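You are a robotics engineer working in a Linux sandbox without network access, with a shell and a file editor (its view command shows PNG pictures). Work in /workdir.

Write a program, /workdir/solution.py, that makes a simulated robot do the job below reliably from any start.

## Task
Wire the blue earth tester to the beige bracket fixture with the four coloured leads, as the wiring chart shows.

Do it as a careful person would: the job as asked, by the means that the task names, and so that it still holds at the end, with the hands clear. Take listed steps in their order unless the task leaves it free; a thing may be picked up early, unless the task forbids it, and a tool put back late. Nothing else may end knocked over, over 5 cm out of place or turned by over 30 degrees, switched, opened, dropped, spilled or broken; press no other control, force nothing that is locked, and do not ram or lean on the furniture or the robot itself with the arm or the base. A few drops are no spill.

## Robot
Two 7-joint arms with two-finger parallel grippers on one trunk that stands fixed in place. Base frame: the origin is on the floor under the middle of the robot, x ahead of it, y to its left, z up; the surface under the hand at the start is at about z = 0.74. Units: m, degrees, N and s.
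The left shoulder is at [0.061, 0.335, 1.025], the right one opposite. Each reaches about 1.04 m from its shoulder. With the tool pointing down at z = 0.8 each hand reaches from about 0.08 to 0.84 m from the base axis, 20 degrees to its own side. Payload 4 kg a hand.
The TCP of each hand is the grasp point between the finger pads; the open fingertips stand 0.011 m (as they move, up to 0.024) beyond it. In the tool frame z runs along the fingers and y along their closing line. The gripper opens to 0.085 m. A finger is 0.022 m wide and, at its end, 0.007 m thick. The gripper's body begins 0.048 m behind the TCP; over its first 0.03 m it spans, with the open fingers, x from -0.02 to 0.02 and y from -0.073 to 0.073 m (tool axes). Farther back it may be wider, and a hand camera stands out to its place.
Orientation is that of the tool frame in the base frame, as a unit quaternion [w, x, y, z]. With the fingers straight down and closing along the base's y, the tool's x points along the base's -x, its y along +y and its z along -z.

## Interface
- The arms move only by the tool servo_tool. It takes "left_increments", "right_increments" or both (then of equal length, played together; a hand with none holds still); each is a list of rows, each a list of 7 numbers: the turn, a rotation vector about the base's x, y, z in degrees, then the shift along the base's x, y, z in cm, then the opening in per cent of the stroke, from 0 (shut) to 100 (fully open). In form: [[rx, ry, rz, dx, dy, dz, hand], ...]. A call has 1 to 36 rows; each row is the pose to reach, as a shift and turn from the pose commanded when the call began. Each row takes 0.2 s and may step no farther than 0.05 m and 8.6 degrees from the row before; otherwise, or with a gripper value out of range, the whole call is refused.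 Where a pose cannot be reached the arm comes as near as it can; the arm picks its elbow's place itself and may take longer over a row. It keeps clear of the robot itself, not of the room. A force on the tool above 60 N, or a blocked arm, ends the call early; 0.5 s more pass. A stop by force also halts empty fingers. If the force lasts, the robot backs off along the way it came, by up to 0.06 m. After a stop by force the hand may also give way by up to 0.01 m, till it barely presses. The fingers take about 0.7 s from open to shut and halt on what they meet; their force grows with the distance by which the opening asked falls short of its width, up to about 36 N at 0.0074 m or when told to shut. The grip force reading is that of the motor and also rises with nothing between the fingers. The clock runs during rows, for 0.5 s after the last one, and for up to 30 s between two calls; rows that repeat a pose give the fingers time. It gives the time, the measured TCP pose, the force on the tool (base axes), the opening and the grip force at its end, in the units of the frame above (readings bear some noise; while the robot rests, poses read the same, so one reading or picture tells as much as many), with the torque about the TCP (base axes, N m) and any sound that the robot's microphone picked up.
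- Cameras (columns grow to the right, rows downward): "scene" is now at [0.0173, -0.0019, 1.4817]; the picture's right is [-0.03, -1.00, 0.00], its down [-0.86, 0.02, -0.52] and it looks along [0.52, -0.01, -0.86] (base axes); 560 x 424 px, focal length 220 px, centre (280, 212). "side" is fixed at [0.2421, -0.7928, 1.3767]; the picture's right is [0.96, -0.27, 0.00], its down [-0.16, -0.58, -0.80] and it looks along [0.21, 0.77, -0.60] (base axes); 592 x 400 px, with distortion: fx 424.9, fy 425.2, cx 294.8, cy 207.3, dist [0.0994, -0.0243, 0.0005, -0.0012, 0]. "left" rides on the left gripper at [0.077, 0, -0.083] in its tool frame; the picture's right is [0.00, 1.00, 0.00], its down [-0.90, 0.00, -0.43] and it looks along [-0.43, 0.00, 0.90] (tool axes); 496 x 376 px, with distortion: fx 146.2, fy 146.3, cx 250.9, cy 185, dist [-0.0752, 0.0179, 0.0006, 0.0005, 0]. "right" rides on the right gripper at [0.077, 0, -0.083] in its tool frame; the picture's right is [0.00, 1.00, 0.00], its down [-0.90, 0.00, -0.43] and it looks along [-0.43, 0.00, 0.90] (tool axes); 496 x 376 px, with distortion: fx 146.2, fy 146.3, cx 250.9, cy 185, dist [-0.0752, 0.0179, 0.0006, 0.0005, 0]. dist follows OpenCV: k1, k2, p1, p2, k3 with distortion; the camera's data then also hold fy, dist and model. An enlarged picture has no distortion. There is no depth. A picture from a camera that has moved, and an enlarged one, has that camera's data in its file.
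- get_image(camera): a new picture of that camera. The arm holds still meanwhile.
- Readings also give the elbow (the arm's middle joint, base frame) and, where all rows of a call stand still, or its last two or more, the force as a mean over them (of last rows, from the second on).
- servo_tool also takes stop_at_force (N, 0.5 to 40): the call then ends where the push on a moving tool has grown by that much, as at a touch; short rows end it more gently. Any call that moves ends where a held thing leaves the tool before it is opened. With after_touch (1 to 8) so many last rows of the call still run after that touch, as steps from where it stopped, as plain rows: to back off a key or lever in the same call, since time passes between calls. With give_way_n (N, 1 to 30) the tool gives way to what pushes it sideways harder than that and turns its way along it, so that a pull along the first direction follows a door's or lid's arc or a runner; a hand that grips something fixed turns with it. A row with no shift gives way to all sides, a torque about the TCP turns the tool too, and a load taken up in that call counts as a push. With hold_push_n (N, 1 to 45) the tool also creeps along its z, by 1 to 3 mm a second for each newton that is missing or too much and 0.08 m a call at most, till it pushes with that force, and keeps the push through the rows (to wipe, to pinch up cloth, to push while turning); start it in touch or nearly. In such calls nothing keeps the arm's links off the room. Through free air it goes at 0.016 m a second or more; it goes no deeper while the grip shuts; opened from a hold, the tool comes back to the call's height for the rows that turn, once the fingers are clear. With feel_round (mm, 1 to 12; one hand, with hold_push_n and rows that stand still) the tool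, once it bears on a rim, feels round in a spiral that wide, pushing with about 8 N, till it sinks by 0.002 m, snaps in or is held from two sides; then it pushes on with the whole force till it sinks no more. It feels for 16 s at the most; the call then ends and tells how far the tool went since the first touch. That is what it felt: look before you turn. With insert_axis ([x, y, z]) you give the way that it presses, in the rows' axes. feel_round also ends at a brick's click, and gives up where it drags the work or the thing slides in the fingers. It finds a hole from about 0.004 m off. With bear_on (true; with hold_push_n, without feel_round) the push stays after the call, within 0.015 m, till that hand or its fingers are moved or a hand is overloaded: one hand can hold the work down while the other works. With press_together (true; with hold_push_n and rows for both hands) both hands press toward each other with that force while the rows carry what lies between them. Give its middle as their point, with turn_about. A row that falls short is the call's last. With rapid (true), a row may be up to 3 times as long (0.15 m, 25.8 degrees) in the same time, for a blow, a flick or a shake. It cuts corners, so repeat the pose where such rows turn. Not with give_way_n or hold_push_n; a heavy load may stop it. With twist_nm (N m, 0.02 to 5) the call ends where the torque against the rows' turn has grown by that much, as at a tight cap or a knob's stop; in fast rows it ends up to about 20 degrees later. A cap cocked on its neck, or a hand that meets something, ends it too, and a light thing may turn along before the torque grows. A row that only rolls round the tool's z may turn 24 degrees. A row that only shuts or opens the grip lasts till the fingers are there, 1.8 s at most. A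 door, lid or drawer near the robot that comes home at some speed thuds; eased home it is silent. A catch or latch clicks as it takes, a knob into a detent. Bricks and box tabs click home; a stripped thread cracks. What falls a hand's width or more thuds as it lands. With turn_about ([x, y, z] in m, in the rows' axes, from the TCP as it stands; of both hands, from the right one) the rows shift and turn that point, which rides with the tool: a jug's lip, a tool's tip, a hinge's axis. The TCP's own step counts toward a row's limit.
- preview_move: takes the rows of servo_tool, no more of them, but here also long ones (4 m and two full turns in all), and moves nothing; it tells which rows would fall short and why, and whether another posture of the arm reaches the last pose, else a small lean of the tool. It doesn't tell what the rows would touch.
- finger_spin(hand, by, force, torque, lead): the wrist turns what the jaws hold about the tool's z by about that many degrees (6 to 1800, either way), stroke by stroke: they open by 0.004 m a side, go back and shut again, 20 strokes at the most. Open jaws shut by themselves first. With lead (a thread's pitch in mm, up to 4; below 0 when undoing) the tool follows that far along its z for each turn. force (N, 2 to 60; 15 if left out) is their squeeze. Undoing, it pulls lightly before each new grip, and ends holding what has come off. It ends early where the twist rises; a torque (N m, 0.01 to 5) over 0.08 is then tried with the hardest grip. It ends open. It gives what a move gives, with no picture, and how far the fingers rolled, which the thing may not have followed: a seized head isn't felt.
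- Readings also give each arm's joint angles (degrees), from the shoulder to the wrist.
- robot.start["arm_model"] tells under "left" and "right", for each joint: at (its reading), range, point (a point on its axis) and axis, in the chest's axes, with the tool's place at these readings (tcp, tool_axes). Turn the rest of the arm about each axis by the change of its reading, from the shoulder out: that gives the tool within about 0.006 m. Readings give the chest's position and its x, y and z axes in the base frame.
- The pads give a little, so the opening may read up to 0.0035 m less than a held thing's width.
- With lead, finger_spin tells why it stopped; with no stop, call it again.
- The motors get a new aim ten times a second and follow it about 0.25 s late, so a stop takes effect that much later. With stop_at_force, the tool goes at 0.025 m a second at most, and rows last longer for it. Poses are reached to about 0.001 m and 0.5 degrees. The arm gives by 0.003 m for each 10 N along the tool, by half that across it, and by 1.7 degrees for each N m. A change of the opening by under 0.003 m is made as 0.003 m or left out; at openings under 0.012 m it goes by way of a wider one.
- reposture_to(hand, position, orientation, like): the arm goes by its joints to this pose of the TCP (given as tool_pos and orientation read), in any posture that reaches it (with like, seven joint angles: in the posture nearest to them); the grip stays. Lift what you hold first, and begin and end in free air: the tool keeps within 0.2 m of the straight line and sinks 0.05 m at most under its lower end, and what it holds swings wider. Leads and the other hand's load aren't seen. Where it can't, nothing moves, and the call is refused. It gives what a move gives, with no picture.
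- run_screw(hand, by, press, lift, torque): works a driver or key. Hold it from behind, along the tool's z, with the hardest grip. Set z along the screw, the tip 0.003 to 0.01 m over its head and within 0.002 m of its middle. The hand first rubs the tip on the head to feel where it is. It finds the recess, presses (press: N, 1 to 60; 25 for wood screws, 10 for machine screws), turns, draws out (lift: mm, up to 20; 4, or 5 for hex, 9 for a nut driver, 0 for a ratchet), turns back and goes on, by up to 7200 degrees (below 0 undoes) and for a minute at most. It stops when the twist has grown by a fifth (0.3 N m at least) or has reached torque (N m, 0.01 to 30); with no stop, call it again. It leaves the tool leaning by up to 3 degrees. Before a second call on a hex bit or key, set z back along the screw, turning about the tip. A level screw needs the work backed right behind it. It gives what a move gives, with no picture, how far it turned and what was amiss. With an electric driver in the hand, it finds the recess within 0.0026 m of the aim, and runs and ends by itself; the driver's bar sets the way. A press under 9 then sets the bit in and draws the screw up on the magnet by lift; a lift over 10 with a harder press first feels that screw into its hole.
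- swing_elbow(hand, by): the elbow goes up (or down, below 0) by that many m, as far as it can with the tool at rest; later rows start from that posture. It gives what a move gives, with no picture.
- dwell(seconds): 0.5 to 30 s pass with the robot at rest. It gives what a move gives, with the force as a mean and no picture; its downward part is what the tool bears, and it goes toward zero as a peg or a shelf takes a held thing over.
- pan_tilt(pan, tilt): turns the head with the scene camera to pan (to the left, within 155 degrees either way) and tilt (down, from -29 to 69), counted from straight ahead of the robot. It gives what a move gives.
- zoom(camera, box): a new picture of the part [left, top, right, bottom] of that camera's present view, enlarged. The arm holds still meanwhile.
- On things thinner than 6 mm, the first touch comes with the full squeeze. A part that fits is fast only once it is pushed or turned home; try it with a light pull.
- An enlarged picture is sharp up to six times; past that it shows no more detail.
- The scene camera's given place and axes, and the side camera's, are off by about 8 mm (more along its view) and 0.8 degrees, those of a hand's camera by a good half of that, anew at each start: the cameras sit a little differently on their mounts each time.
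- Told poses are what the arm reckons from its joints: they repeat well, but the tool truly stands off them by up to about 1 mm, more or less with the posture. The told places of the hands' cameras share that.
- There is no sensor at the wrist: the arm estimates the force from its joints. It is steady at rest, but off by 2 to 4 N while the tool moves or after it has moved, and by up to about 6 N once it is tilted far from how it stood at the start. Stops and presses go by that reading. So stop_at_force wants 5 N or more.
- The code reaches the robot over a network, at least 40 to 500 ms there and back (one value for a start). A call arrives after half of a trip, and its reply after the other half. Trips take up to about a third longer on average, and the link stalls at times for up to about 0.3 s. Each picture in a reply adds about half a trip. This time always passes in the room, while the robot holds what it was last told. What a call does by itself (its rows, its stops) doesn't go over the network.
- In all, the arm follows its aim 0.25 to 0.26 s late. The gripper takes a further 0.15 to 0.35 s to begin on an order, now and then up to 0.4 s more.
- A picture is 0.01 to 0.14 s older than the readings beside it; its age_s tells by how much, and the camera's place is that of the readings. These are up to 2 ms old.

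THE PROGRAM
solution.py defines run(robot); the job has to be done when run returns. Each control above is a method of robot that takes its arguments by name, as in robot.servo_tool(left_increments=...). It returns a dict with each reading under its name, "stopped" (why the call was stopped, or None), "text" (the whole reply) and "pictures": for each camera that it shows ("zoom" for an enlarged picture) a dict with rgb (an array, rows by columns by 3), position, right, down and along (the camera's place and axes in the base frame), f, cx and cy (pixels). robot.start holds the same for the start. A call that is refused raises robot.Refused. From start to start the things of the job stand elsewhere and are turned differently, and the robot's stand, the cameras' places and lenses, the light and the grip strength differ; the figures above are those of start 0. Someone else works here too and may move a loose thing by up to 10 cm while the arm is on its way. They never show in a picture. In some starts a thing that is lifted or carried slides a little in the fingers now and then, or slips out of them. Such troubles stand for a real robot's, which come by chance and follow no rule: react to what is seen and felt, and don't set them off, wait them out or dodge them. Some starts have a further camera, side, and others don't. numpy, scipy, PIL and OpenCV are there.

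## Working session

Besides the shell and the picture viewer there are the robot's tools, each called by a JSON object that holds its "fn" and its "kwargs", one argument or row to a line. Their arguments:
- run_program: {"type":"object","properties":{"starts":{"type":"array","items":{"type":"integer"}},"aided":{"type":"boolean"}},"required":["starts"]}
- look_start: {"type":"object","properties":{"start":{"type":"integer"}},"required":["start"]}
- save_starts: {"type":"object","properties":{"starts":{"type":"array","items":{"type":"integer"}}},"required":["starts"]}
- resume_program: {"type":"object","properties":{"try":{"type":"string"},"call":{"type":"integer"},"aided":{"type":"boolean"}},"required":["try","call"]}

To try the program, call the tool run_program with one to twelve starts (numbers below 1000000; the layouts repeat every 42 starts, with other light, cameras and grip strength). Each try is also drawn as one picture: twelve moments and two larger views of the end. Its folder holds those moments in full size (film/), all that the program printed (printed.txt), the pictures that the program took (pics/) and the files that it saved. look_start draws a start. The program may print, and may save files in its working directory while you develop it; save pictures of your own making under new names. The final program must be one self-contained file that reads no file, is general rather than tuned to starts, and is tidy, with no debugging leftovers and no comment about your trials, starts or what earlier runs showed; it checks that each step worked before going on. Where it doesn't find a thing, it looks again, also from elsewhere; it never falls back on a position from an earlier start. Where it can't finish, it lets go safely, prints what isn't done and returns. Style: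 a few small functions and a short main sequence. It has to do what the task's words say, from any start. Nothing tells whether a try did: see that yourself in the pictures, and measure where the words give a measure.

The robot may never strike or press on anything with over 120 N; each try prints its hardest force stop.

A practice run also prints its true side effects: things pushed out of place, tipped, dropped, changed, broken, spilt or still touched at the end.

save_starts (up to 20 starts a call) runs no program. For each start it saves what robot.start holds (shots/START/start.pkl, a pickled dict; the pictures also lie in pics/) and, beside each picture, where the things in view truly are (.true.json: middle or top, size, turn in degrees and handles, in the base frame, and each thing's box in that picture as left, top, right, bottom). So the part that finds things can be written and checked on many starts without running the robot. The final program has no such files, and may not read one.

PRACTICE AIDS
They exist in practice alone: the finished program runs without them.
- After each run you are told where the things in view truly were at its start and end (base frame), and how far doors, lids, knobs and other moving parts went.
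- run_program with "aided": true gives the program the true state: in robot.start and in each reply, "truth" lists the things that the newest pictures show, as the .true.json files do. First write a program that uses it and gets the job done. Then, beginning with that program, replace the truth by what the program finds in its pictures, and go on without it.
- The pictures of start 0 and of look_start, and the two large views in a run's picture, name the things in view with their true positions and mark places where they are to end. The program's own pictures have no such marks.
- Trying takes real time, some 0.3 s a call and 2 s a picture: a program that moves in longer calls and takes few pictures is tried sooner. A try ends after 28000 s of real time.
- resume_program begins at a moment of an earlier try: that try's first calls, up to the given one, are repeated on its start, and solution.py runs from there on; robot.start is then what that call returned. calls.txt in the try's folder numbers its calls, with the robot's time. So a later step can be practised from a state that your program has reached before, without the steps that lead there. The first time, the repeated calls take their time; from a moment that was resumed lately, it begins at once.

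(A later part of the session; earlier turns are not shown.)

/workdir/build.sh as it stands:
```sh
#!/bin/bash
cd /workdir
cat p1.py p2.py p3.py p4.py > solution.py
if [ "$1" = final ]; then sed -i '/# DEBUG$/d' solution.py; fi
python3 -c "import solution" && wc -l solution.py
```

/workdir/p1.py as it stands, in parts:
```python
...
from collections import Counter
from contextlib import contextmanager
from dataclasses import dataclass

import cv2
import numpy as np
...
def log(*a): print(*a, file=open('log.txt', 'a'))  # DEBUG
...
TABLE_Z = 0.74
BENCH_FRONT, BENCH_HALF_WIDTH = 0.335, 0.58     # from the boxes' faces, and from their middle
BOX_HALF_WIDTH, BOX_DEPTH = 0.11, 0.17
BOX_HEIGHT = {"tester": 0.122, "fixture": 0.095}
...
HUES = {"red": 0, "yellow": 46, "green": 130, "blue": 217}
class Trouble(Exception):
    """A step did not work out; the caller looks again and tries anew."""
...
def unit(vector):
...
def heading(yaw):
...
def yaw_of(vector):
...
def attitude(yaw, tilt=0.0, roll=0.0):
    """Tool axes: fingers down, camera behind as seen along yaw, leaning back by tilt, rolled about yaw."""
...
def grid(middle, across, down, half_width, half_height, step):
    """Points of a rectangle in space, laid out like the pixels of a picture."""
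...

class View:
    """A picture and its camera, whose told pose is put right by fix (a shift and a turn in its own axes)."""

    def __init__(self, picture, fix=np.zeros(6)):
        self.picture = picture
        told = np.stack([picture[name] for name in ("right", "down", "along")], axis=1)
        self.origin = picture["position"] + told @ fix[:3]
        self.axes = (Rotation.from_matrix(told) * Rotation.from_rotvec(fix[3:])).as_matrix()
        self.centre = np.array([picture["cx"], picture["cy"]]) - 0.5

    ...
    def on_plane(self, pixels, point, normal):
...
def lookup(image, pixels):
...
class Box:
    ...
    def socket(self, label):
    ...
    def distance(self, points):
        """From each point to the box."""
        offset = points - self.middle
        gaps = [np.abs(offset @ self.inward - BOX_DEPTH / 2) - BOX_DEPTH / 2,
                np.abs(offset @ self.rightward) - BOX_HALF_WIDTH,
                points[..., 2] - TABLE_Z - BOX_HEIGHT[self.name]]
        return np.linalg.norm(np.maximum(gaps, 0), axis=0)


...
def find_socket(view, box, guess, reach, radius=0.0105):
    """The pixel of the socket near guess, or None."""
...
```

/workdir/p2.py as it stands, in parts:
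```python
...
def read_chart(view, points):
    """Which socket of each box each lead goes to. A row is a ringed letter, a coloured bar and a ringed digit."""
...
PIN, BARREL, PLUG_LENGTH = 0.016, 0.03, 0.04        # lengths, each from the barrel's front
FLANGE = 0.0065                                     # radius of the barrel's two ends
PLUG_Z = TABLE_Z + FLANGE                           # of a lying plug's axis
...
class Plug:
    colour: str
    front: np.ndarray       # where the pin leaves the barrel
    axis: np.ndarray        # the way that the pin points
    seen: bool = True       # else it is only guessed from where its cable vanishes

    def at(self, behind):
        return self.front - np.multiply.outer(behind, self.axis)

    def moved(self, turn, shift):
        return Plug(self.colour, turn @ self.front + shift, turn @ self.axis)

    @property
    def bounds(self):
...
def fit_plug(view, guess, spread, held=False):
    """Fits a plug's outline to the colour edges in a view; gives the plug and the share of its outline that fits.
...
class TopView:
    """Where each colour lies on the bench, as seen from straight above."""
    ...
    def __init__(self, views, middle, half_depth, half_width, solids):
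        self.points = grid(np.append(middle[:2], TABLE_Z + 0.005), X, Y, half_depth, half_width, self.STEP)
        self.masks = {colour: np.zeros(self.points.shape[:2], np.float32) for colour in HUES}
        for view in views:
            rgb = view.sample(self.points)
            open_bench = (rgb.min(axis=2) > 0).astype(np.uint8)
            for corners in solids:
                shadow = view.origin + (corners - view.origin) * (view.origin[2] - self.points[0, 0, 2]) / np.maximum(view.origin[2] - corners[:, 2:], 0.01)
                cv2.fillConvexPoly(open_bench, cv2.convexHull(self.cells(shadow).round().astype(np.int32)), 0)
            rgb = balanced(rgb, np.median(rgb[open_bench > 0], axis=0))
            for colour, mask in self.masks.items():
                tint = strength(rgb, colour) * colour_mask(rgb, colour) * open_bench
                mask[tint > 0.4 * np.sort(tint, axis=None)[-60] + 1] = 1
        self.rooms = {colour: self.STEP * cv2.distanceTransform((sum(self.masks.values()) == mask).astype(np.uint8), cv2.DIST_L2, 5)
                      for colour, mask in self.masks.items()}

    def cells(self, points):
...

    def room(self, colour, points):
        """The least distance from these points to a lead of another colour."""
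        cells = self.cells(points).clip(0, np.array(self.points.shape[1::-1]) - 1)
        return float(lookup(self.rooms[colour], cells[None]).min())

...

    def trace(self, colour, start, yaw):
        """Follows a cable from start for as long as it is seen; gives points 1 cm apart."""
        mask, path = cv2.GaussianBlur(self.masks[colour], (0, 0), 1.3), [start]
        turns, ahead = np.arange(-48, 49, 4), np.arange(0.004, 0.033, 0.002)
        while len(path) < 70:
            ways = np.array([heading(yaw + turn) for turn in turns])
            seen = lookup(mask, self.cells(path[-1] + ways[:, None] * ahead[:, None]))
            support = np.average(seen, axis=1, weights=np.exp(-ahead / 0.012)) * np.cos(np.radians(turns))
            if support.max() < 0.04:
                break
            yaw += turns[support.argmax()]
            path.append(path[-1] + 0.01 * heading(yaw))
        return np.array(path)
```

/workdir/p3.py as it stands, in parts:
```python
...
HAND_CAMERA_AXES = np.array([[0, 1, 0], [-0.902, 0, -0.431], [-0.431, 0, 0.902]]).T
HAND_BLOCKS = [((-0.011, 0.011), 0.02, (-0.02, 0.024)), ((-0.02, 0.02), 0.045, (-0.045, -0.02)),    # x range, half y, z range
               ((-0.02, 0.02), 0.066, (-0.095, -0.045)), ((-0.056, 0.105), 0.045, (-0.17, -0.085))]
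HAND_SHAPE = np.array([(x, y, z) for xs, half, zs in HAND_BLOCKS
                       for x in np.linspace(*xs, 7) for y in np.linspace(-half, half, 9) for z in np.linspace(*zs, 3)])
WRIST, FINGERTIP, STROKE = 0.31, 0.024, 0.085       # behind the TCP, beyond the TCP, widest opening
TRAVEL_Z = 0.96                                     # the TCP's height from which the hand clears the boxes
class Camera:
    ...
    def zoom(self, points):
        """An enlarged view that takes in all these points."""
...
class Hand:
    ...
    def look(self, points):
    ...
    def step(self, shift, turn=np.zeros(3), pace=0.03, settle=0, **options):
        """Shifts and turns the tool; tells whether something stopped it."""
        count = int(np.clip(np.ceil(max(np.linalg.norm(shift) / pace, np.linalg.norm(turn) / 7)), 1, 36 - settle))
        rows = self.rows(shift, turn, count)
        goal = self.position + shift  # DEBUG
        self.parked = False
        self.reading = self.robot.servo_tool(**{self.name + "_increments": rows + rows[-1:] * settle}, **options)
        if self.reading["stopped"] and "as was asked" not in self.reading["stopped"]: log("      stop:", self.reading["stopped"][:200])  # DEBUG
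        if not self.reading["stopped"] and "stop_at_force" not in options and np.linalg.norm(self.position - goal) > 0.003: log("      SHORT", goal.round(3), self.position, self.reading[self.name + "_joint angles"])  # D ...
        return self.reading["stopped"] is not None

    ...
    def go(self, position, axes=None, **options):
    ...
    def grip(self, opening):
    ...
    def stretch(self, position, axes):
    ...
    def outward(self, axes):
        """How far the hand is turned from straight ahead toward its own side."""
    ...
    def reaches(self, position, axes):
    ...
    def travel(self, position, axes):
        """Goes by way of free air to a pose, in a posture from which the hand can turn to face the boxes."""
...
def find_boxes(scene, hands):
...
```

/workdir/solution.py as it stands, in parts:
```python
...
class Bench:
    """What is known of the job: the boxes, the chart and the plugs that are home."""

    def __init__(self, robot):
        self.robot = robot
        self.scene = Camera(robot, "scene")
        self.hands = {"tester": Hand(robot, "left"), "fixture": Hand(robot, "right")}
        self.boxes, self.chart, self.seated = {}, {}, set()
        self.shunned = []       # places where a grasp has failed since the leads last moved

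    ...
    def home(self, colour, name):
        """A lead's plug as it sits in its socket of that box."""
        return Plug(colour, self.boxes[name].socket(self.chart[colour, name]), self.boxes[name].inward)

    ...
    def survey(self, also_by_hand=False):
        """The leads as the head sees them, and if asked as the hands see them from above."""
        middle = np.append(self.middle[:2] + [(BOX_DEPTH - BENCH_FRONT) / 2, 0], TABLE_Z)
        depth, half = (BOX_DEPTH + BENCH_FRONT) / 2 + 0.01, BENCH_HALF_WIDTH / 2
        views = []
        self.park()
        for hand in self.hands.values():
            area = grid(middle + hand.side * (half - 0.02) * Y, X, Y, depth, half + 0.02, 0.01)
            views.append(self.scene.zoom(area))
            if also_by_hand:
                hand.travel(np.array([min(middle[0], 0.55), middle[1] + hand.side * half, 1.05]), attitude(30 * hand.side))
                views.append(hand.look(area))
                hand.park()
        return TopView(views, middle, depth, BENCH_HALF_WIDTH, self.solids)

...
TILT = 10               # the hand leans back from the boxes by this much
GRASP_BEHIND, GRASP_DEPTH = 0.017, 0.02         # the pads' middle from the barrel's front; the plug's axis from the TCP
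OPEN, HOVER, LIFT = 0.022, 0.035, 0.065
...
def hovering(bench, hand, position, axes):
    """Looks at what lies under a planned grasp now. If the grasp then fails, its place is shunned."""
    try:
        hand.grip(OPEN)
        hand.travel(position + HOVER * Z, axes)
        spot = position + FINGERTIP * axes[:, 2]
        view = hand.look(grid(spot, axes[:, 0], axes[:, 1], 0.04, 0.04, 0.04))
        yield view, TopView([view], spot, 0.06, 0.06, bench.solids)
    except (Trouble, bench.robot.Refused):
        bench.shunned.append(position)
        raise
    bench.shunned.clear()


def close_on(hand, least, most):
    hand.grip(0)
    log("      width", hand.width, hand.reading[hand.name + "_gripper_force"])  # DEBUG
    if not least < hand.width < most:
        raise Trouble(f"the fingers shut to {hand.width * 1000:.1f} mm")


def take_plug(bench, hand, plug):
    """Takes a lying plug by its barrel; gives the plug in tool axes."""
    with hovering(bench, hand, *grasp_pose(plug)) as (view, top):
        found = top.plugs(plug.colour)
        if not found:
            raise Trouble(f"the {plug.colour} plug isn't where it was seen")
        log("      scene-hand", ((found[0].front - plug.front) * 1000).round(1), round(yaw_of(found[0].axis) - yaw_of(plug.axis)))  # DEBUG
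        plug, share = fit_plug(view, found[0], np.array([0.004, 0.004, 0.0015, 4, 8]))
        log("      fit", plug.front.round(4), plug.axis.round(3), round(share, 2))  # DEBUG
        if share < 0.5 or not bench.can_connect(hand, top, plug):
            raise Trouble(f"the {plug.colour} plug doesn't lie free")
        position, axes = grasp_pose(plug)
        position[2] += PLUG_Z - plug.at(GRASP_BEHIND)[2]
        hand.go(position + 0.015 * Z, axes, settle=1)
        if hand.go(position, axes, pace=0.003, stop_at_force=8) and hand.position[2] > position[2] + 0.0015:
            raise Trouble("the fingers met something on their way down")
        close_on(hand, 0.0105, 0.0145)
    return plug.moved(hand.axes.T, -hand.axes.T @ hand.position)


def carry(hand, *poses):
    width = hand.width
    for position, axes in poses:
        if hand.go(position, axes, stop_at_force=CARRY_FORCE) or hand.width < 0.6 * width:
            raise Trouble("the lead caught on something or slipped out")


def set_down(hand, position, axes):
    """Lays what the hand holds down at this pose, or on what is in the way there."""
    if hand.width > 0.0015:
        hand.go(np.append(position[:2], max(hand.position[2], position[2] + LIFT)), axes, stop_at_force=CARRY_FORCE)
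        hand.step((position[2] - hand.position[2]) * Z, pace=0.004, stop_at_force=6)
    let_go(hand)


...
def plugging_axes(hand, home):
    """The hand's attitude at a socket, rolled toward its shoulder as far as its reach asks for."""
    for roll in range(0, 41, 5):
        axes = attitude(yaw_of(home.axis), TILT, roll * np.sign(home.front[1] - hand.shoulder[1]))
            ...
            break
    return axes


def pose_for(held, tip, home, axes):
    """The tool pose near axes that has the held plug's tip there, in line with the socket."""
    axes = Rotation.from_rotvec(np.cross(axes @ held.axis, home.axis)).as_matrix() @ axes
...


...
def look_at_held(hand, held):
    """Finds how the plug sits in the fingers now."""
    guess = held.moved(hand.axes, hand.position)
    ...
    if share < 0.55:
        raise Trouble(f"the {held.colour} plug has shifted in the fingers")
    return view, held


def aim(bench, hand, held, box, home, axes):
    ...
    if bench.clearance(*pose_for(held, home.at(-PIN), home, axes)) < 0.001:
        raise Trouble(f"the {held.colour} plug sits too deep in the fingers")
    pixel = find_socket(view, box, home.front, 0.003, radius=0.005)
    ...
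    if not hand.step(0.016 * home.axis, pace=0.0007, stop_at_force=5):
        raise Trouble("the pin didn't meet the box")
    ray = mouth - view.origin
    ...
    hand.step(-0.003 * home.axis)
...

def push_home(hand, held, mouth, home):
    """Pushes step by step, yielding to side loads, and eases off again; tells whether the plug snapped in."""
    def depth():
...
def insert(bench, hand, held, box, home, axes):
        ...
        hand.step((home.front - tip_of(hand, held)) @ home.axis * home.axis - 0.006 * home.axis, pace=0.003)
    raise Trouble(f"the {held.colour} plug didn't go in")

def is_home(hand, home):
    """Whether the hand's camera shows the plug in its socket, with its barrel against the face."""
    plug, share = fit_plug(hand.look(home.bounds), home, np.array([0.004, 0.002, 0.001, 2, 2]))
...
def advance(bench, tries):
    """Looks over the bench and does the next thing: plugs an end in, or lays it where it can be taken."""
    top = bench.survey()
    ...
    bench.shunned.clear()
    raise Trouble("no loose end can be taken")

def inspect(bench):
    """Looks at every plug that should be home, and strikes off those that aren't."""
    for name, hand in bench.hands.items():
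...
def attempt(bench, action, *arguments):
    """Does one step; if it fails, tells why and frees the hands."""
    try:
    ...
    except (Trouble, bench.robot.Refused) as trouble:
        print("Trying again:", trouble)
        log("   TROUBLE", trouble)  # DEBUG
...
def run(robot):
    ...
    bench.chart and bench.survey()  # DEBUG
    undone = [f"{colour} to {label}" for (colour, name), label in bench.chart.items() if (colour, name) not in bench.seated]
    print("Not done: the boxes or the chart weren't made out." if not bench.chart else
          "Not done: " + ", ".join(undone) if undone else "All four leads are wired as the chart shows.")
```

```bash
cd /workdir; mkdir -p old; cp p1.py p2.py p3.py p4.py old/; cp solution.py old/solution_016.py
python3 - <<'E'
import re
def sub(f,a,b):
    s=open(f).read(); assert s.count(a)==1,(f,a,s.count(a)); open(f,'w').write(s.replace(a,b))
# p1
sub('p1.py','''class View:
''','''def block_distance(points, low, high):
    """From each point to a block that lies square to the axes."""
    return np.linalg.norm(points - np.clip(points, low, high), axis=-1)


class View:
''')
sub('p1.py','''        offset = points - self.middle
        gaps = [np.abs(offset @ self.inward - BOX_DEPTH / 2) - BOX_DEPTH / 2,
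                np.abs(offset @ self.rightward) - BOX_HALF_WIDTH,
                points[..., 2] - TABLE_Z - BOX_HEIGHT[self.name]]
        return np.linalg.norm(np.maximum(gaps, 0), axis=0)
''','''        local = (points - np.append(self.middle[:2], TABLE_Z)) @ np.stack([self.inward, self.rightward, Z], axis=1)
        return block_distance(local, [0, -BOX_HALF_WIDTH, 0], [BOX_DEPTH, BOX_HALF_WIDTH, BOX_HEIGHT[self.name]])
''')
sub('p1.py','''from contextlib import contextmanager
from dataclasses import dataclass
''','''from dataclasses import dataclass
from itertools import product
''')
# p2
sub('p2.py','''    seen: bool = True       # else it is only guessed from where its cable vanishes
''','')
sub('p2.py','''        self.rooms = {colour: self.STEP * cv2.distanceTransform((sum(self.masks.values()) == mask).astype(np.uint8), cv2.DIST_L2, 5)
                      for colour, mask in self.masks.items()}
''','''        self.rooms = {}
        for plugs_only, size in ((False, 1), (True, 5)):
            masks = {colour: cv2.morphologyEx(mask, cv2.MORPH_OPEN, np.ones((size, size))) for colour, mask in self.masks.items()}
            for colour, mask in masks.items():
                free = (sum(masks.values()) == mask).astype(np.uint8)
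                self.rooms[colour, plugs_only] = self.STEP * cv2.distanceTransform(free, cv2.DIST_L2, 5)
''')
sub('p2.py','''    def room(self, colour, points):
        """The least distance from these points to a lead of another colour."""''','''    def room(self, colour, points, plugs_only=False):
        """The least distance from these points to a lead, or to a plug, of another colour."""''')
sub('p2.py','lookup(self.rooms[colour], cells[None])','lookup(self.rooms[colour, plugs_only], cells.reshape(1, -1, 2))')
sub('p2.py','''    def trace(self, colour, start, yaw):
        """Follows a cable from start for as long as it is seen; gives points 1 cm apart."""
        mask, path = cv2.GaussianBlur(self.masks[colour], (0, 0), 1.3), [start]
''','''    def trace(self, plug):
        """Follows a plug's cable for as long as it is seen; gives points 1 cm apart."""
        mask, path, yaw = cv2.GaussianBlur(self.masks[plug.colour], (0, 0), 1.3), [plug.at(PLUG_LENGTH)], yaw_of(-plug.axis)
''')
# p3
sub('p3.py','''HAND_BLOCKS = [((-0.011, 0.011), 0.02, (-0.02, 0.024)), ((-0.02, 0.02), 0.045, (-0.045, -0.02)),    # x range, half y, z range
               ((-0.02, 0.02), 0.066, (-0.095, -0.045)), ((-0.056, 0.105), 0.045, (-0.17, -0.085))]
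HAND_SHAPE = np.array([(x, y, z) for xs, half, zs in HAND_BLOCKS
                       for x in np.linspace(*xs, 7) for y in np.linspace(-half, half, 9) for z in np.linspace(*zs, 3)])
''','''HAND_BLOCKS = [((-0.011, -0.02, -0.02), (0.011, 0.02, 0.024)), ((-0.02, -0.045, -0.045), (0.02, 0.045, -0.02)),
               ((-0.02, -0.066, -0.095), (0.02, 0.066, -0.045)), ((-0.056, -0.045, -0.17), (0.105, 0.045, -0.085))]
HAND_SHAPE = np.array([point for block in HAND_BLOCKS for point in product(*np.linspace(*block, 6).T)])
''')
sub('p3.py','''and "stop_at_force" not in options and np''','''and "stop_at_force" not in options and np.linalg.norm(shift) > 0.02 and np''')
E
cat > p4.py <<'E'


class Bench:
    """What is known of the job: the boxes, the chart and the plugs that are home."""

    def __init__(self, robot):
        self.robot = robot
        self.scene = Camera(robot, "scene")
        self.hands = {"tester": Hand(robot, "left"), "fixture": Hand(robot, "right")}
        self.boxes, self.chart, self.seated = {}, {}, set()
        self.tries, self.failures = Counter(), Counter()        # for each end: in all, and in a row

    def get_to_know(self, pan, tilt):
        self.park()
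        self.robot.pan_tilt(pan=pan, tilt=tilt)
        self.boxes = find_boxes(self.scene, self.hands)
        board = grid(self.middle + 0.2 * X + 0.18 * Z, -Y, -Z, 0.16, 0.085, 0.001)
        self.chart = read_chart(self.scene.zoom(board), board)

    def park(self):
        for hand in self.hands.values():
            hand.park()

    @property
    def middle(self):
        return np.mean([box.middle for box in self.boxes.values()], axis=0)

    def home(self, colour, name):
        """A lead's plug as it sits in its socket of that box."""
        return Plug(colour, self.boxes[name].socket(self.chart[colour, name]), self.boxes[name].inward)

    @property
    def solids(self):
        return [box.corners for box in self.boxes.values()] + [self.home(*end).bounds for end in self.seated]

    def survey(self, also_by_hand=False):
        """The leads as the head sees them, and if asked as the hands see them from above."""
        middle = np.append(self.middle[:2] + [(BOX_DEPTH - BENCH_FRONT) / 2, 0], TABLE_Z)
        depth, half = (BOX_DEPTH + BENCH_FRONT) / 2 + 0.01, BENCH_HALF_WIDTH / 2
        views = []
        self.park()
        for hand in self.hands.values():
            area = grid(middle + hand.side * (half - 0.02) * Y, X, Y, depth, half + 0.02, 0.01)
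            views.append(self.scene.zoom(area))
            if also_by_hand:
                hand.travel(np.array([min(middle[0], 0.55), middle[1] + hand.side * half, 1.05]), attitude(30 * hand.side))
                views.append(hand.look(area))
                hand.park()
        return TopView(views, middle, depth, BENCH_HALF_WIDTH, self.solids)

    def clearance(self, position, axes):
        """From the hand at this pose to the boxes and the plugs in them."""
        gaps = [box.distance(position + HAND_SHAPE @ axes.T).min() for box in self.boxes.values()]
        if self.seated:
            plugs = np.array([self.home(*end).at(np.linspace(0, 0.05, 6)) for end in self.seated])
            gaps += [block_distance((plugs - position) @ axes, *block).min() - FLANGE for block in HAND_BLOCKS]
        return min(gaps)

    def can_pose(self, hand, position, axes, margin=0.0):
        """Whether the hand can come down to this pose from above."""
        return (hand.reaches(position, axes) and hand.reaches(np.append(position[:2], TRAVEL_Z), axes)
                and all(self.clearance(position + up * Z, axes) > 0.005 + margin for up in (0, HOVER)))

    def can_connect(self, hand, top, plug, margin=0.0):
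        pose = firm_grasp(plug)
        return (-40 < hand.outward(pose[1]) < 165 and lies_free(top, plug.colour, *pose, margin)
                and self.can_pose(hand, *pose, margin))


# ---------------------------------------------------------------- taking and carrying

TILT = 10               # the hand leans back from the boxes by this much
GRASP_BEHIND, GRASP_DEPTH = 0.017, 0.02         # the pads' middle from the barrel's front; the plug's axis from the TCP
OPEN, HOVER, LIFT = 0.022, 0.035, 0.065
CARRY_FORCE = 12


def firm_grasp(plug):
    """The tool pose that takes a plug as it is held for plugging in."""
    axes = attitude(yaw_of(plug.axis), TILT)
    return plug.at(GRASP_BEHIND) - GRASP_DEPTH * axes[:, 2], axes


def lies_free(top, colour, position, axes, margin=0.0):
    """Whether no other lead is between the fingers or under them, but for cables that their tips pass over."""
    prints = grid(position + FINGERTIP * axes[:, 2], axes[:, 1], axes[:, 0], 0.016, 0.012, 0.004)
    touching = prints[..., 2] < TABLE_Z + 0.0035
    touching[:, 3:6] = True
    return min(top.room(colour, prints[touching]), top.room(colour, prints, plugs_only=True)) > 0.003 + margin


def hover(bench, hand, position, axes):
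    """Looks at what lies under a planned grasp now."""
    hand.grip(OPEN)
    hand.travel(position + HOVER * Z, axes)
    spot = position + FINGERTIP * axes[:, 2]
    view = hand.look(grid(spot, axes[:, 0], axes[:, 1], 0.04, 0.04, 0.04))
    return view, TopView([view], spot, 0.06, 0.06, bench.solids)


def close_at(hand, position, axes, least, most):
    """Comes down on a thing that is between least and most wide, and grips it."""
    hand.go(position + 0.02 * Z, axes, settle=1)
    if hand.go(position, axes, pace=0.003, stop_at_force=8):
        log("      touched", round(1000 * (hand.position[2] - position[2]), 1))  # DEBUG
        if hand.position[2] > position[2] + 0.0025:
            raise Trouble("the fingers met something on their way down")
        hand.go(position, axes)
    hand.grip(0)
    log("      width", hand.width, hand.reading[hand.name + "_gripper_force"], ((hand.position - position) * 1000).round(1), hand.force)  # DEBUG
    if not least < hand.width < most:
        raise Trouble(f"the fingers shut to {hand.width * 1000:.1f} mm")


def take_plug(bench, hand, plug):
    """Takes a lying plug firmly by its barrel; gives the plug in tool axes."""
    view, top = hover(bench, hand, *firm_grasp(plug))
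    found = [near for near in top.plugs(plug.colour) if np.linalg.norm(near.front - plug.front) < 0.025]
    if not found:
        raise Trouble(f"the {plug.colour} plug isn't where it was seen")
    log("      scene-hand", ((found[0].front - plug.front) * 1000).round(1), round(yaw_of(found[0].axis) - yaw_of(plug.axis)))  # DEBUG
    plug, share = fit_plug(view, found[0], np.array([0.004, 0.004, 0.0015, 4, 8]))
    log("      fit", plug.front.round(4), plug.axis.round(3), round(share, 2))  # DEBUG
    if share < 0.5 or not bench.can_connect(hand, top, plug, margin=-0.002):
        raise Trouble(f"the {plug.colour} plug doesn't lie free")
    position, axes = firm_grasp(plug)
    close_at(hand, position + (PLUG_Z - plug.at(GRASP_BEHIND)[2]) * Z, axes, 0.0105, 0.0145)
    return plug.moved(hand.axes.T, -hand.axes.T @ hand.position)


def carry(hand, *poses):
    width = hand.width
    for position, axes in poses:
        if hand.go(position, axes, stop_at_force=CARRY_FORCE) or hand.width < 0.6 * width:
            raise Trouble("the lead caught on something or slipped out")


def set_down(hand, position, axes):
    """Lays what the hand holds down at this pose, or on what is in the way there."""
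    if hand.width > 0.0015:
        hand.go(np.append(position[:2], max(hand.position[2], position[2] + LIFT)), axes, stop_at_force=CARRY_FORCE)
        hand.step((position[2] - hand.position[2]) * Z, pace=0.004, stop_at_force=6)
    let_go(hand)


def let_go(hand):
    hand.grip(OPEN)
    hand.step(-HOVER * hand.axes[:, 2])


# ---------------------------------------------------------------- plugging in

STAND_OFF = 0.012       # of the pin's tip from the face while it is aimed
SEARCH = [(0, 0), (0, 0.0012), (0, -0.0012), (0.0012, 0), (-0.0012, 0)]     # across and up, where the pin is tried


def plugging_axes(hand, home):
    """The hand's attitude at a socket, rolled toward its shoulder as far as its reach asks for."""
    for roll in range(0, 41, 5):
        axes = attitude(yaw_of(home.axis), TILT, roll * np.sign(home.front[1] - hand.shoulder[1]))
        if hand.stretch(home.front - GRASP_DEPTH * axes[:, 2], axes) < 0.715:
            break
    return axes


def pose_for(held, tip, home, axes):
    """The tool pose near axes that has the held plug's tip there, in line with the socket."""
    axes = Rotation.from_rotvec(np.cross(axes @ held.axis, home.axis)).as_matrix() @ axes
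    return tip - axes @ held.at(-PIN), axes


def tip_of(hand, held):
    return hand.position + hand.axes @ held.at(-PIN)


def look_at_held(hand, held):
    """Finds how the plug sits in the fingers now."""
    guess = held.moved(hand.axes, hand.position)
    view = hand.look(guess.at(np.array([-PIN - 0.025, PLUG_LENGTH + 0.006])))
    plug, share = fit_plug(view, guess, np.array([0.003, 0.002, 0.002, 6, 3]), held=True)
    held = plug.moved(hand.axes.T, -hand.axes.T @ hand.position)
    log("      held", (held.front * 1000).round(1), np.degrees(held.axis[1:]).round(1), round(share, 2), hand.width)  # DEBUG
    if share < 0.55:
        raise Trouble(f"the {held.colour} plug has shifted in the fingers")
    return view, held


def feel_face(hand, held, mouth, home, axes):
    """How far beyond the mouth's supposed place the pin meets the socket's rim. An odd touch is repeated."""
    for _ in range(2):
        hand.go(*pose_for(held, mouth + 0.005 * Z - 0.005 * home.axis, home, axes), settle=1)
        touched = hand.step(0.016 * home.axis, pace=0.0007, stop_at_force=5)
        beyond = (tip_of(hand, held) - mouth) @ home.axis
        log("      touch", round(beyond * 1000, 1), touched, hand.force)  # DEBUG
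        if not touched:
            raise Trouble("the pin didn't meet the box")
        hand.step(-0.003 * home.axis)
        if beyond > -0.0015:
            break
    return beyond


def aim(bench, hand, held, box, home, axes):
    """Finds the socket's mouth as the held pin has to take it: its bearing by sight, its distance by touch."""
    hand.go(*pose_for(held, home.front - STAND_OFF * home.axis, home, axes), settle=2)
    view, held = look_at_held(hand, held)
    if bench.clearance(*pose_for(held, home.at(-PIN), home, axes)) < 0.001:
        raise Trouble(f"the {held.colour} plug sits too deep in the fingers")
    pixel = find_socket(view, box, home.front, 0.003, radius=0.005)
    mouth = home.front if pixel is None else view.on_plane(pixel, home.front, home.axis)
    log("      socket", None if pixel is None else ((mouth - home.front) * 1000).round(1))  # DEBUG
    ray = mouth - view.origin
    return held, mouth + ray * feel_face(hand, held, mouth, home, axes) / (ray @ home.axis)


def push_home(hand, held, mouth, home):
    """Pushes step by step, yielding to side loads, and eases off again; tells whether the plug snapped in."""
    def depth():
        return (tip_of(hand, held) - mouth) @ home.axis

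    unloaded = hand.force
    hand.step((0.011 - depth()) * home.axis, pace=0.001, stop_at_force=8)
    aimed, snapped = hand.position, False
    for _ in range(24):
        load = hand.force - unloaded
        push = -load @ home.axis
        log("      push", ((tip_of(hand, held) - mouth) * 1000).round(1), load.round(0), "snap" in hand.reading["text"])  # DEBUG
        if snapped or push > (14 if depth() < 0.003 else 46) or depth() > PIN + 0.006:
            break
        snapped = "snap" in hand.reading["text"]        # one more step then takes the barrel up to the face
        shift = 0.002 * home.axis + 0.0002 * (load + push * home.axis)
        aimed = hand.position if hand.step(shift, pace=0.0012, settle=1) else aimed + shift
    snapped = snapped or "snap" in hand.reading["text"]
    hand.step(hand.position - aimed, pace=0.003)
    log("      eased", ((tip_of(hand, held) - mouth) * 1000).round(1), (hand.force - unloaded).round(0), "snap" in hand.reading["text"])  # DEBUG
    return snapped


def insert(bench, hand, held, box, home, axes):
    for across, up in SEARCH:
        held, mouth = aim(bench, hand, held, box, home, axes)
        hand.go(*pose_for(held, mouth + across * box.rightward + up * Z - 0.002 * home.axis, home, axes), settle=3)
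        if push_home(hand, held, mouth, home):
            return
        hand.step((home.front - tip_of(hand, held)) @ home.axis * home.axis - 0.006 * home.axis, pace=0.003)
    raise Trouble(f"the {held.colour} plug didn't go in")


def is_home(hand, home):
    """Whether the hand's camera shows the plug in its socket, with its barrel against the face."""
    plug, share = fit_plug(hand.look(home.bounds), home, np.array([0.004, 0.002, 0.001, 2, 2]))
    log("      home?", ((plug.front - home.front) * 1000).round(1), np.degrees(plug.axis[1:]).round(1), round(share, 2))  # DEBUG
    return share > 0.45 and np.linalg.norm(plug.front - home.front) < 0.003


def connect(bench, end):
    hand, box, home = bench.hands[end.name], bench.boxes[end.name], bench.home(*end.key)
    held = take_plug(bench, hand, end.plug)
    start, axes = (hand.position, hand.axes), plugging_axes(hand, home)
    lifted = start[0] + LIFT * Z
    drawn_back = lifted - max(0, 0.09 - (box.middle - lifted) @ box.inward) * box.inward
    before, above = (pose_for(held, home.front - back * home.axis + 0.028 * Z, home, axes) for back in (0.055, STAND_OFF))
    try:
        carry(hand, (lifted, None), (drawn_back, None), before)
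        held = look_at_held(hand, held)[1]
        carry(hand, above)
        insert(bench, hand, held, box, home, axes)
    except Trouble:
        if hand.width > 0.0015 and box.distance(hand.position) < 0.06:
            hand.step(0.03 * (Z - box.inward), stop_at_force=CARRY_FORCE)
        set_down(hand, *start)
        raise
    let_go(hand)
    bench.seated.add(end.key)
    is_home(hand, home)  # DEBUG


# ---------------------------------------------------------------- laying an end where it can be taken

@dataclass
class End:
    """A lead's end that is not home yet."""
    name: str               # of the box that it goes to
    plug: Plug
    cable: np.ndarray       # points 1 cm apart, from the plug on
    seen: bool              # else the plug is only guessed from where its cable vanishes

    @property
    def key(self):
        return self.plug.colour, self.name


def free_places(bench, top, end):
    """Places near a loose plug where its hand could take it firmly, the best first."""
    def cost(place):
        room = top.room(place.colour, place.at(np.linspace(-0.01, 0.06, 8)))
        ahead, inward, _ = (home.front - place.front) * [1, hand.side, 1]
        return (np.linalg.norm(place.front - end.plug.front) - 0.1 * place.axis @ end.plug.axis + np.random.uniform(0, 0.03)
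                + 5 * max(0, 0.045 - room) + 4 * max(0, 0.12 - ahead) + 1.5 * max(0, inward))

    hand, home = bench.hands[end.name], bench.home(*end.key)
    places = [Plug(home.colour, end.plug.front + shift, heading(hand.side * yaw))
              for shift in grid(0, X, Y, 0.24, 0.24, 0.03).reshape(-1, 3) for yaw in (45, 75, 105)
              if np.linalg.norm(shift) > 0.035 and end.plug.front[0] + shift[0] > home.front[0] - BENCH_FRONT + 0.07]
    return [place for place in sorted(places, key=cost) if bench.can_connect(hand, top, place, margin=0.008)]


def light_grasps(end):
    """Tool poses that take an end by its barrel or else by its cable, each after its distance from the plug's front."""
    for roll, behind, turn in product((0, 10, -10, 20, -20), (0.015, 0.004, 0.027), (0, 180)) if end.seen else ():
        axes = attitude(yaw_of(end.plug.axis) + turn, 0, roll)
        yield behind, end.plug.at(behind) - (FINGERTIP - 0.0027) * axes[:, 2], axes
    for k, turn in product(range(2, len(end.cable) - 2), (0, 180)):
        position = np.append(end.cable[k, :2], TABLE_Z + FINGERTIP - 0.0003)
        yield PLUG_LENGTH + 0.01 * k, position, attitude(yaw_of(end.cable[k - 1] - end.cable[k + 1]) + turn)


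def way_to(place, plug, behind, position, axes):
    """Tool poses that bring a plug to a place: as one with the fingers if it is near them, else in tow."""
    angle = (yaw_of(place.axis) - yaw_of(plug.axis) + 180) % 360 - 180
    lead = (position - plug.front) * [1, 1, 0]
    shift = place.front - plug.front + Rotation.from_euler("z", angle, degrees=True).apply(lead) - lead
    if behind > 0.11:
        pull = unit(place.front - plug.front)
        angle, shift = 0, place.front - plug.front + pull * np.linalg.norm(lead) - lead
        if pull @ unit(lead) < 0.6:
            return []
    return [(position + part * shift, Rotation.from_euler("z", part * angle, degrees=True).as_matrix() @ axes)
            for part in np.linspace(0, 1, 8)]


def plan_laying(bench, top, end, nearest, crowded):
    """A hand and the poses from which and to which it moves an end to a free place, or None.

    It takes the lead at least nearest from the plug's front, and only if crowded does it risk taking others with it.
    """
    colour, places = end.plug.colour, free_places(bench, top, end)
    anchors = [bench.home(*key).front for key in bench.seated if key[0] == colour]
    span = np.linalg.norm(np.subtract(*(bench.home(colour, name).front for name in bench.boxes)))
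    length = max(0.01 * len(end.cable), end.seen * (span + 0.04))
    for (behind, *start), hand in product(light_grasps(end), bench.hands.values()):
        if behind < nearest or not (crowded or lies_free(top, colour, *start)) or not bench.can_pose(hand, *start):
            continue
        for way in filter(None, (way_to(place, end.plug, behind, *start) for place in places)):
            goal = way[-1]
            taut = any(np.linalg.norm(goal[0] - anchor) > max(length - behind, np.linalg.norm(start[0] - anchor)) for anchor in anchors)
            if (not taut and goal[0][0] > bench.middle[0] - BENCH_FRONT + 0.04 and lies_free(top, colour, *goal)
                    and bench.can_pose(hand, *goal) and all(bench.can_pose(hand, at + LIFT * Z, axes) for at, axes in way)):
                log("      lay", hand.name, f"{behind:.3f}{'C' * crowded}", "roll", round(np.degrees(np.arcsin(start[1][2, 1]))), start[0].round(3), round(yaw_of(-start[1][:, 0])), goal[0].round(3), round(yaw_of(-goal[1][:, 0])))  # DEBUG
                return hand, start, goal
    return None


def lay_free(bench, colour, hand, start, goal):
    position, axes = start
    top = hover(bench, hand, position, axes)[1]
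    offsets = (top.points[top.masks[colour] > 0] - position - (FINGERTIP - 0.003) * axes[:, 2]) @ axes
    beside = offsets[(np.abs(offsets[:, 0]) < 0.008) & (np.abs(offsets[:, 1]) < 0.015), 1]
    if len(beside) < 10:
        raise Trouble(f"the {colour} lead isn't where it was seen")
    position = position + np.median(beside) * axes[:, 1] * [1, 1, 0]
    log("      beside", round(1000 * np.median(beside), 1), len(beside))  # DEBUG
    if bench.clearance(position, axes) <= 0:
        raise Trouble(f"the {colour} lead lies too near a box")
    close_at(hand, position, axes, 0.0018, 0.02)
    try:
        carry(hand, (hand.position + LIFT * Z, None), (goal[0] + LIFT * Z, goal[1]))
    except Trouble:
        set_down(hand, *start)
        raise
    set_down(hand, goal[0] + 0.001 * Z, goal[1])


# ---------------------------------------------------------------- the job

def loose_ends(bench, top):
    ends = []
    for colour in HUES:
        names = [name for name in bench.boxes if (colour, name) not in bench.seated]
        plugs = top.plugs(colour)[:len(names)] if names else []
        found = [(plug, top.trace(plug), True) for plug in plugs]
        known = plugs + [bench.home(*key) for key in bench.seated if key[0] == colour]
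        if len(known) == 1 and len(cable := top.trace(known[0])[:7:-1]) > 4:
            axis = unit(cable[1] - cable[4])
            found.append((Plug(colour, np.append(cable[0, :2], PLUG_Z) + PLUG_LENGTH * axis, axis), cable, False))
        if len(found) == len(names):
            ends += [End(name, *parts) for name, parts in zip(names, sorted(found, key=lambda parts: -parts[0].front[1]))]
    return ends


def is_ready(bench, top, end):
    return end.seen and not bench.failures[end.key] % 5 and bench.can_connect(bench.hands[end.name], top, end.plug)


def in_order(bench, top, ends):
    """Ends hemmed in by a box are freed first. Then comes a begun lead, then the one nearest the boxes.
    Both ends of a lead are freed before it is begun, from the end that pulls the other along."""
    def rank(end):
        ready = is_ready(bench, top, end)
        hemmed_in = not ready and bench.boxes[end.name].distance(end.plug.front) < 0.09
        lead = [other.plug.front for other in ends if other.plug.colour == end.plug.colour]
        pull = sum(np.linalg.norm(front - bench.home(*end.key).front) for front in lead if front is not end.plug.front)
        return bench.tries[end.key] // 4, not hemmed_in, len(lead), -np.mean(lead, axis=0)[0], ready, -pull
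    return sorted(ends, key=rank)


def advance(bench):
    """Looks over the bench and does the next thing: plugs an end in, or lays it where it can be taken."""
    top = bench.survey()
    ends = loose_ends(bench, top)
    if sum(end.seen for end in ends) < len(bench.chart) - len(bench.seated):
        top = bench.survey(also_by_hand=True)
        ends = loose_ends(bench, top)
    for crowded, end in product((False, True), in_order(bench, top, ends)):
        log("==", round(max(h.reading["t"] for h in bench.hands.values())), *end.key, bench.tries[end.key], end.plug.front.round(3), round(yaw_of(end.plug.axis)), end.seen, len(ends))  # DEBUG
        ready = is_ready(bench, top, end)
        plan = not ready and plan_laying(bench, top, end, 0.05 * (bench.failures[end.key] % 5 - 1), crowded)
        if ready or plan:
            bench.tries[end.key] += 1
            bench.failures[end.key] += 1
            connect(bench, end) if ready else lay_free(bench, end.plug.colour, *plan)
            bench.failures[end.key] = 0
            return
        log("      NOPLAN")  # DEBUG
    bench.failures.clear()
    raise Trouble("no loose end can be taken")


def inspect(bench):
    """Looks at every plug that should be home, and strikes off those that aren't."""
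    for name, hand in bench.hands.items():
        for colour in sorted(HUES, key=lambda colour: bench.chart[colour, name]):
            home = bench.home(colour, name)
            axes = plugging_axes(hand, home)
            pose = home.at(GRASP_BEHIND) - (GRASP_DEPTH + HOVER) * axes[:, 2], axes
            hand.travel(*pose) if hand.parked else hand.go(*pose)
            if not is_home(hand, home):
                bench.seated.discard((colour, name))
        hand.park()


def attempt(bench, action, *arguments):
    """Does one step; if it fails, tells why and frees the hands."""
    try:
        action(*arguments)
    except (Trouble, bench.robot.Refused, cv2.error) as trouble:
        print("Trying again:", trouble)
        log("   TROUBLE", trouble)  # DEBUG
        for hand in bench.hands.values():
            if hand.opening == 0:
                let_go(hand)


def run(robot):
    bench = Bench(robot)
    if "RESUME" in globals(): RESUME(bench)  # DEBUG
    for pan, tilt in ((0, 52), (-12, 46), (12, 58)):
        if not bench.chart:
            attempt(bench, bench.get_to_know, pan, tilt)
    log(bench.boxes, bench.chart, [camera.fix.round(5).tolist() for camera in [hand.camera for hand in bench.hands.values()] + [bench.scene]])  # DEBUG
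    for _ in range(40):
        if len(bench.seated) < len(bench.chart):
            attempt(bench, advance, bench)
            if len(bench.seated) == len(bench.chart):
                attempt(bench, inspect, bench)
    attempt(bench, bench.park)
    bench.chart and bench.survey()  # DEBUG
    undone = [f"{colour} to {label}" for (colour, name), label in bench.chart.items() if (colour, name) not in bench.seated]
    print("Not done: the boxes or the chart weren't made out." if not bench.chart else
          "Not done: " + ", ".join(undone) if undone else "All four leads are wired as the chart shows.")
E
./build.sh; grep -m1 "Box(name" runs/016_start13/log.txt
```

```text
1045 solution.py
{'tester': Box(name='tester', middle=array([0.63429478, 0.07555451, 0.78466275]), yaw=np.float64(0.06713994012949863)), 'fixture': Box(name='fixture', middle=array([ 0.63438934, -0.27530528,  0.78498297]), yaw=np.float64(-0.03384291381406061))} {('red', 'tester'): 'A', ('yellow', 'tester'): 'B', ('green', 'tester'): 'C', ('blue', 'tester'): 'D', ('red', 'fixture'): '2', ('yellow', 'fixture'): '4', ('green', 'fixture'): '1', ('blue', 'fixture'): '3'} [array([ 0.0043, -0.0001, -0.0044,  0.0023,  0.0041,  0.0033]), array([ 0.0027,  0.0045,  0.0008, -0.0044, -0.0004,  0.0021])]
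```

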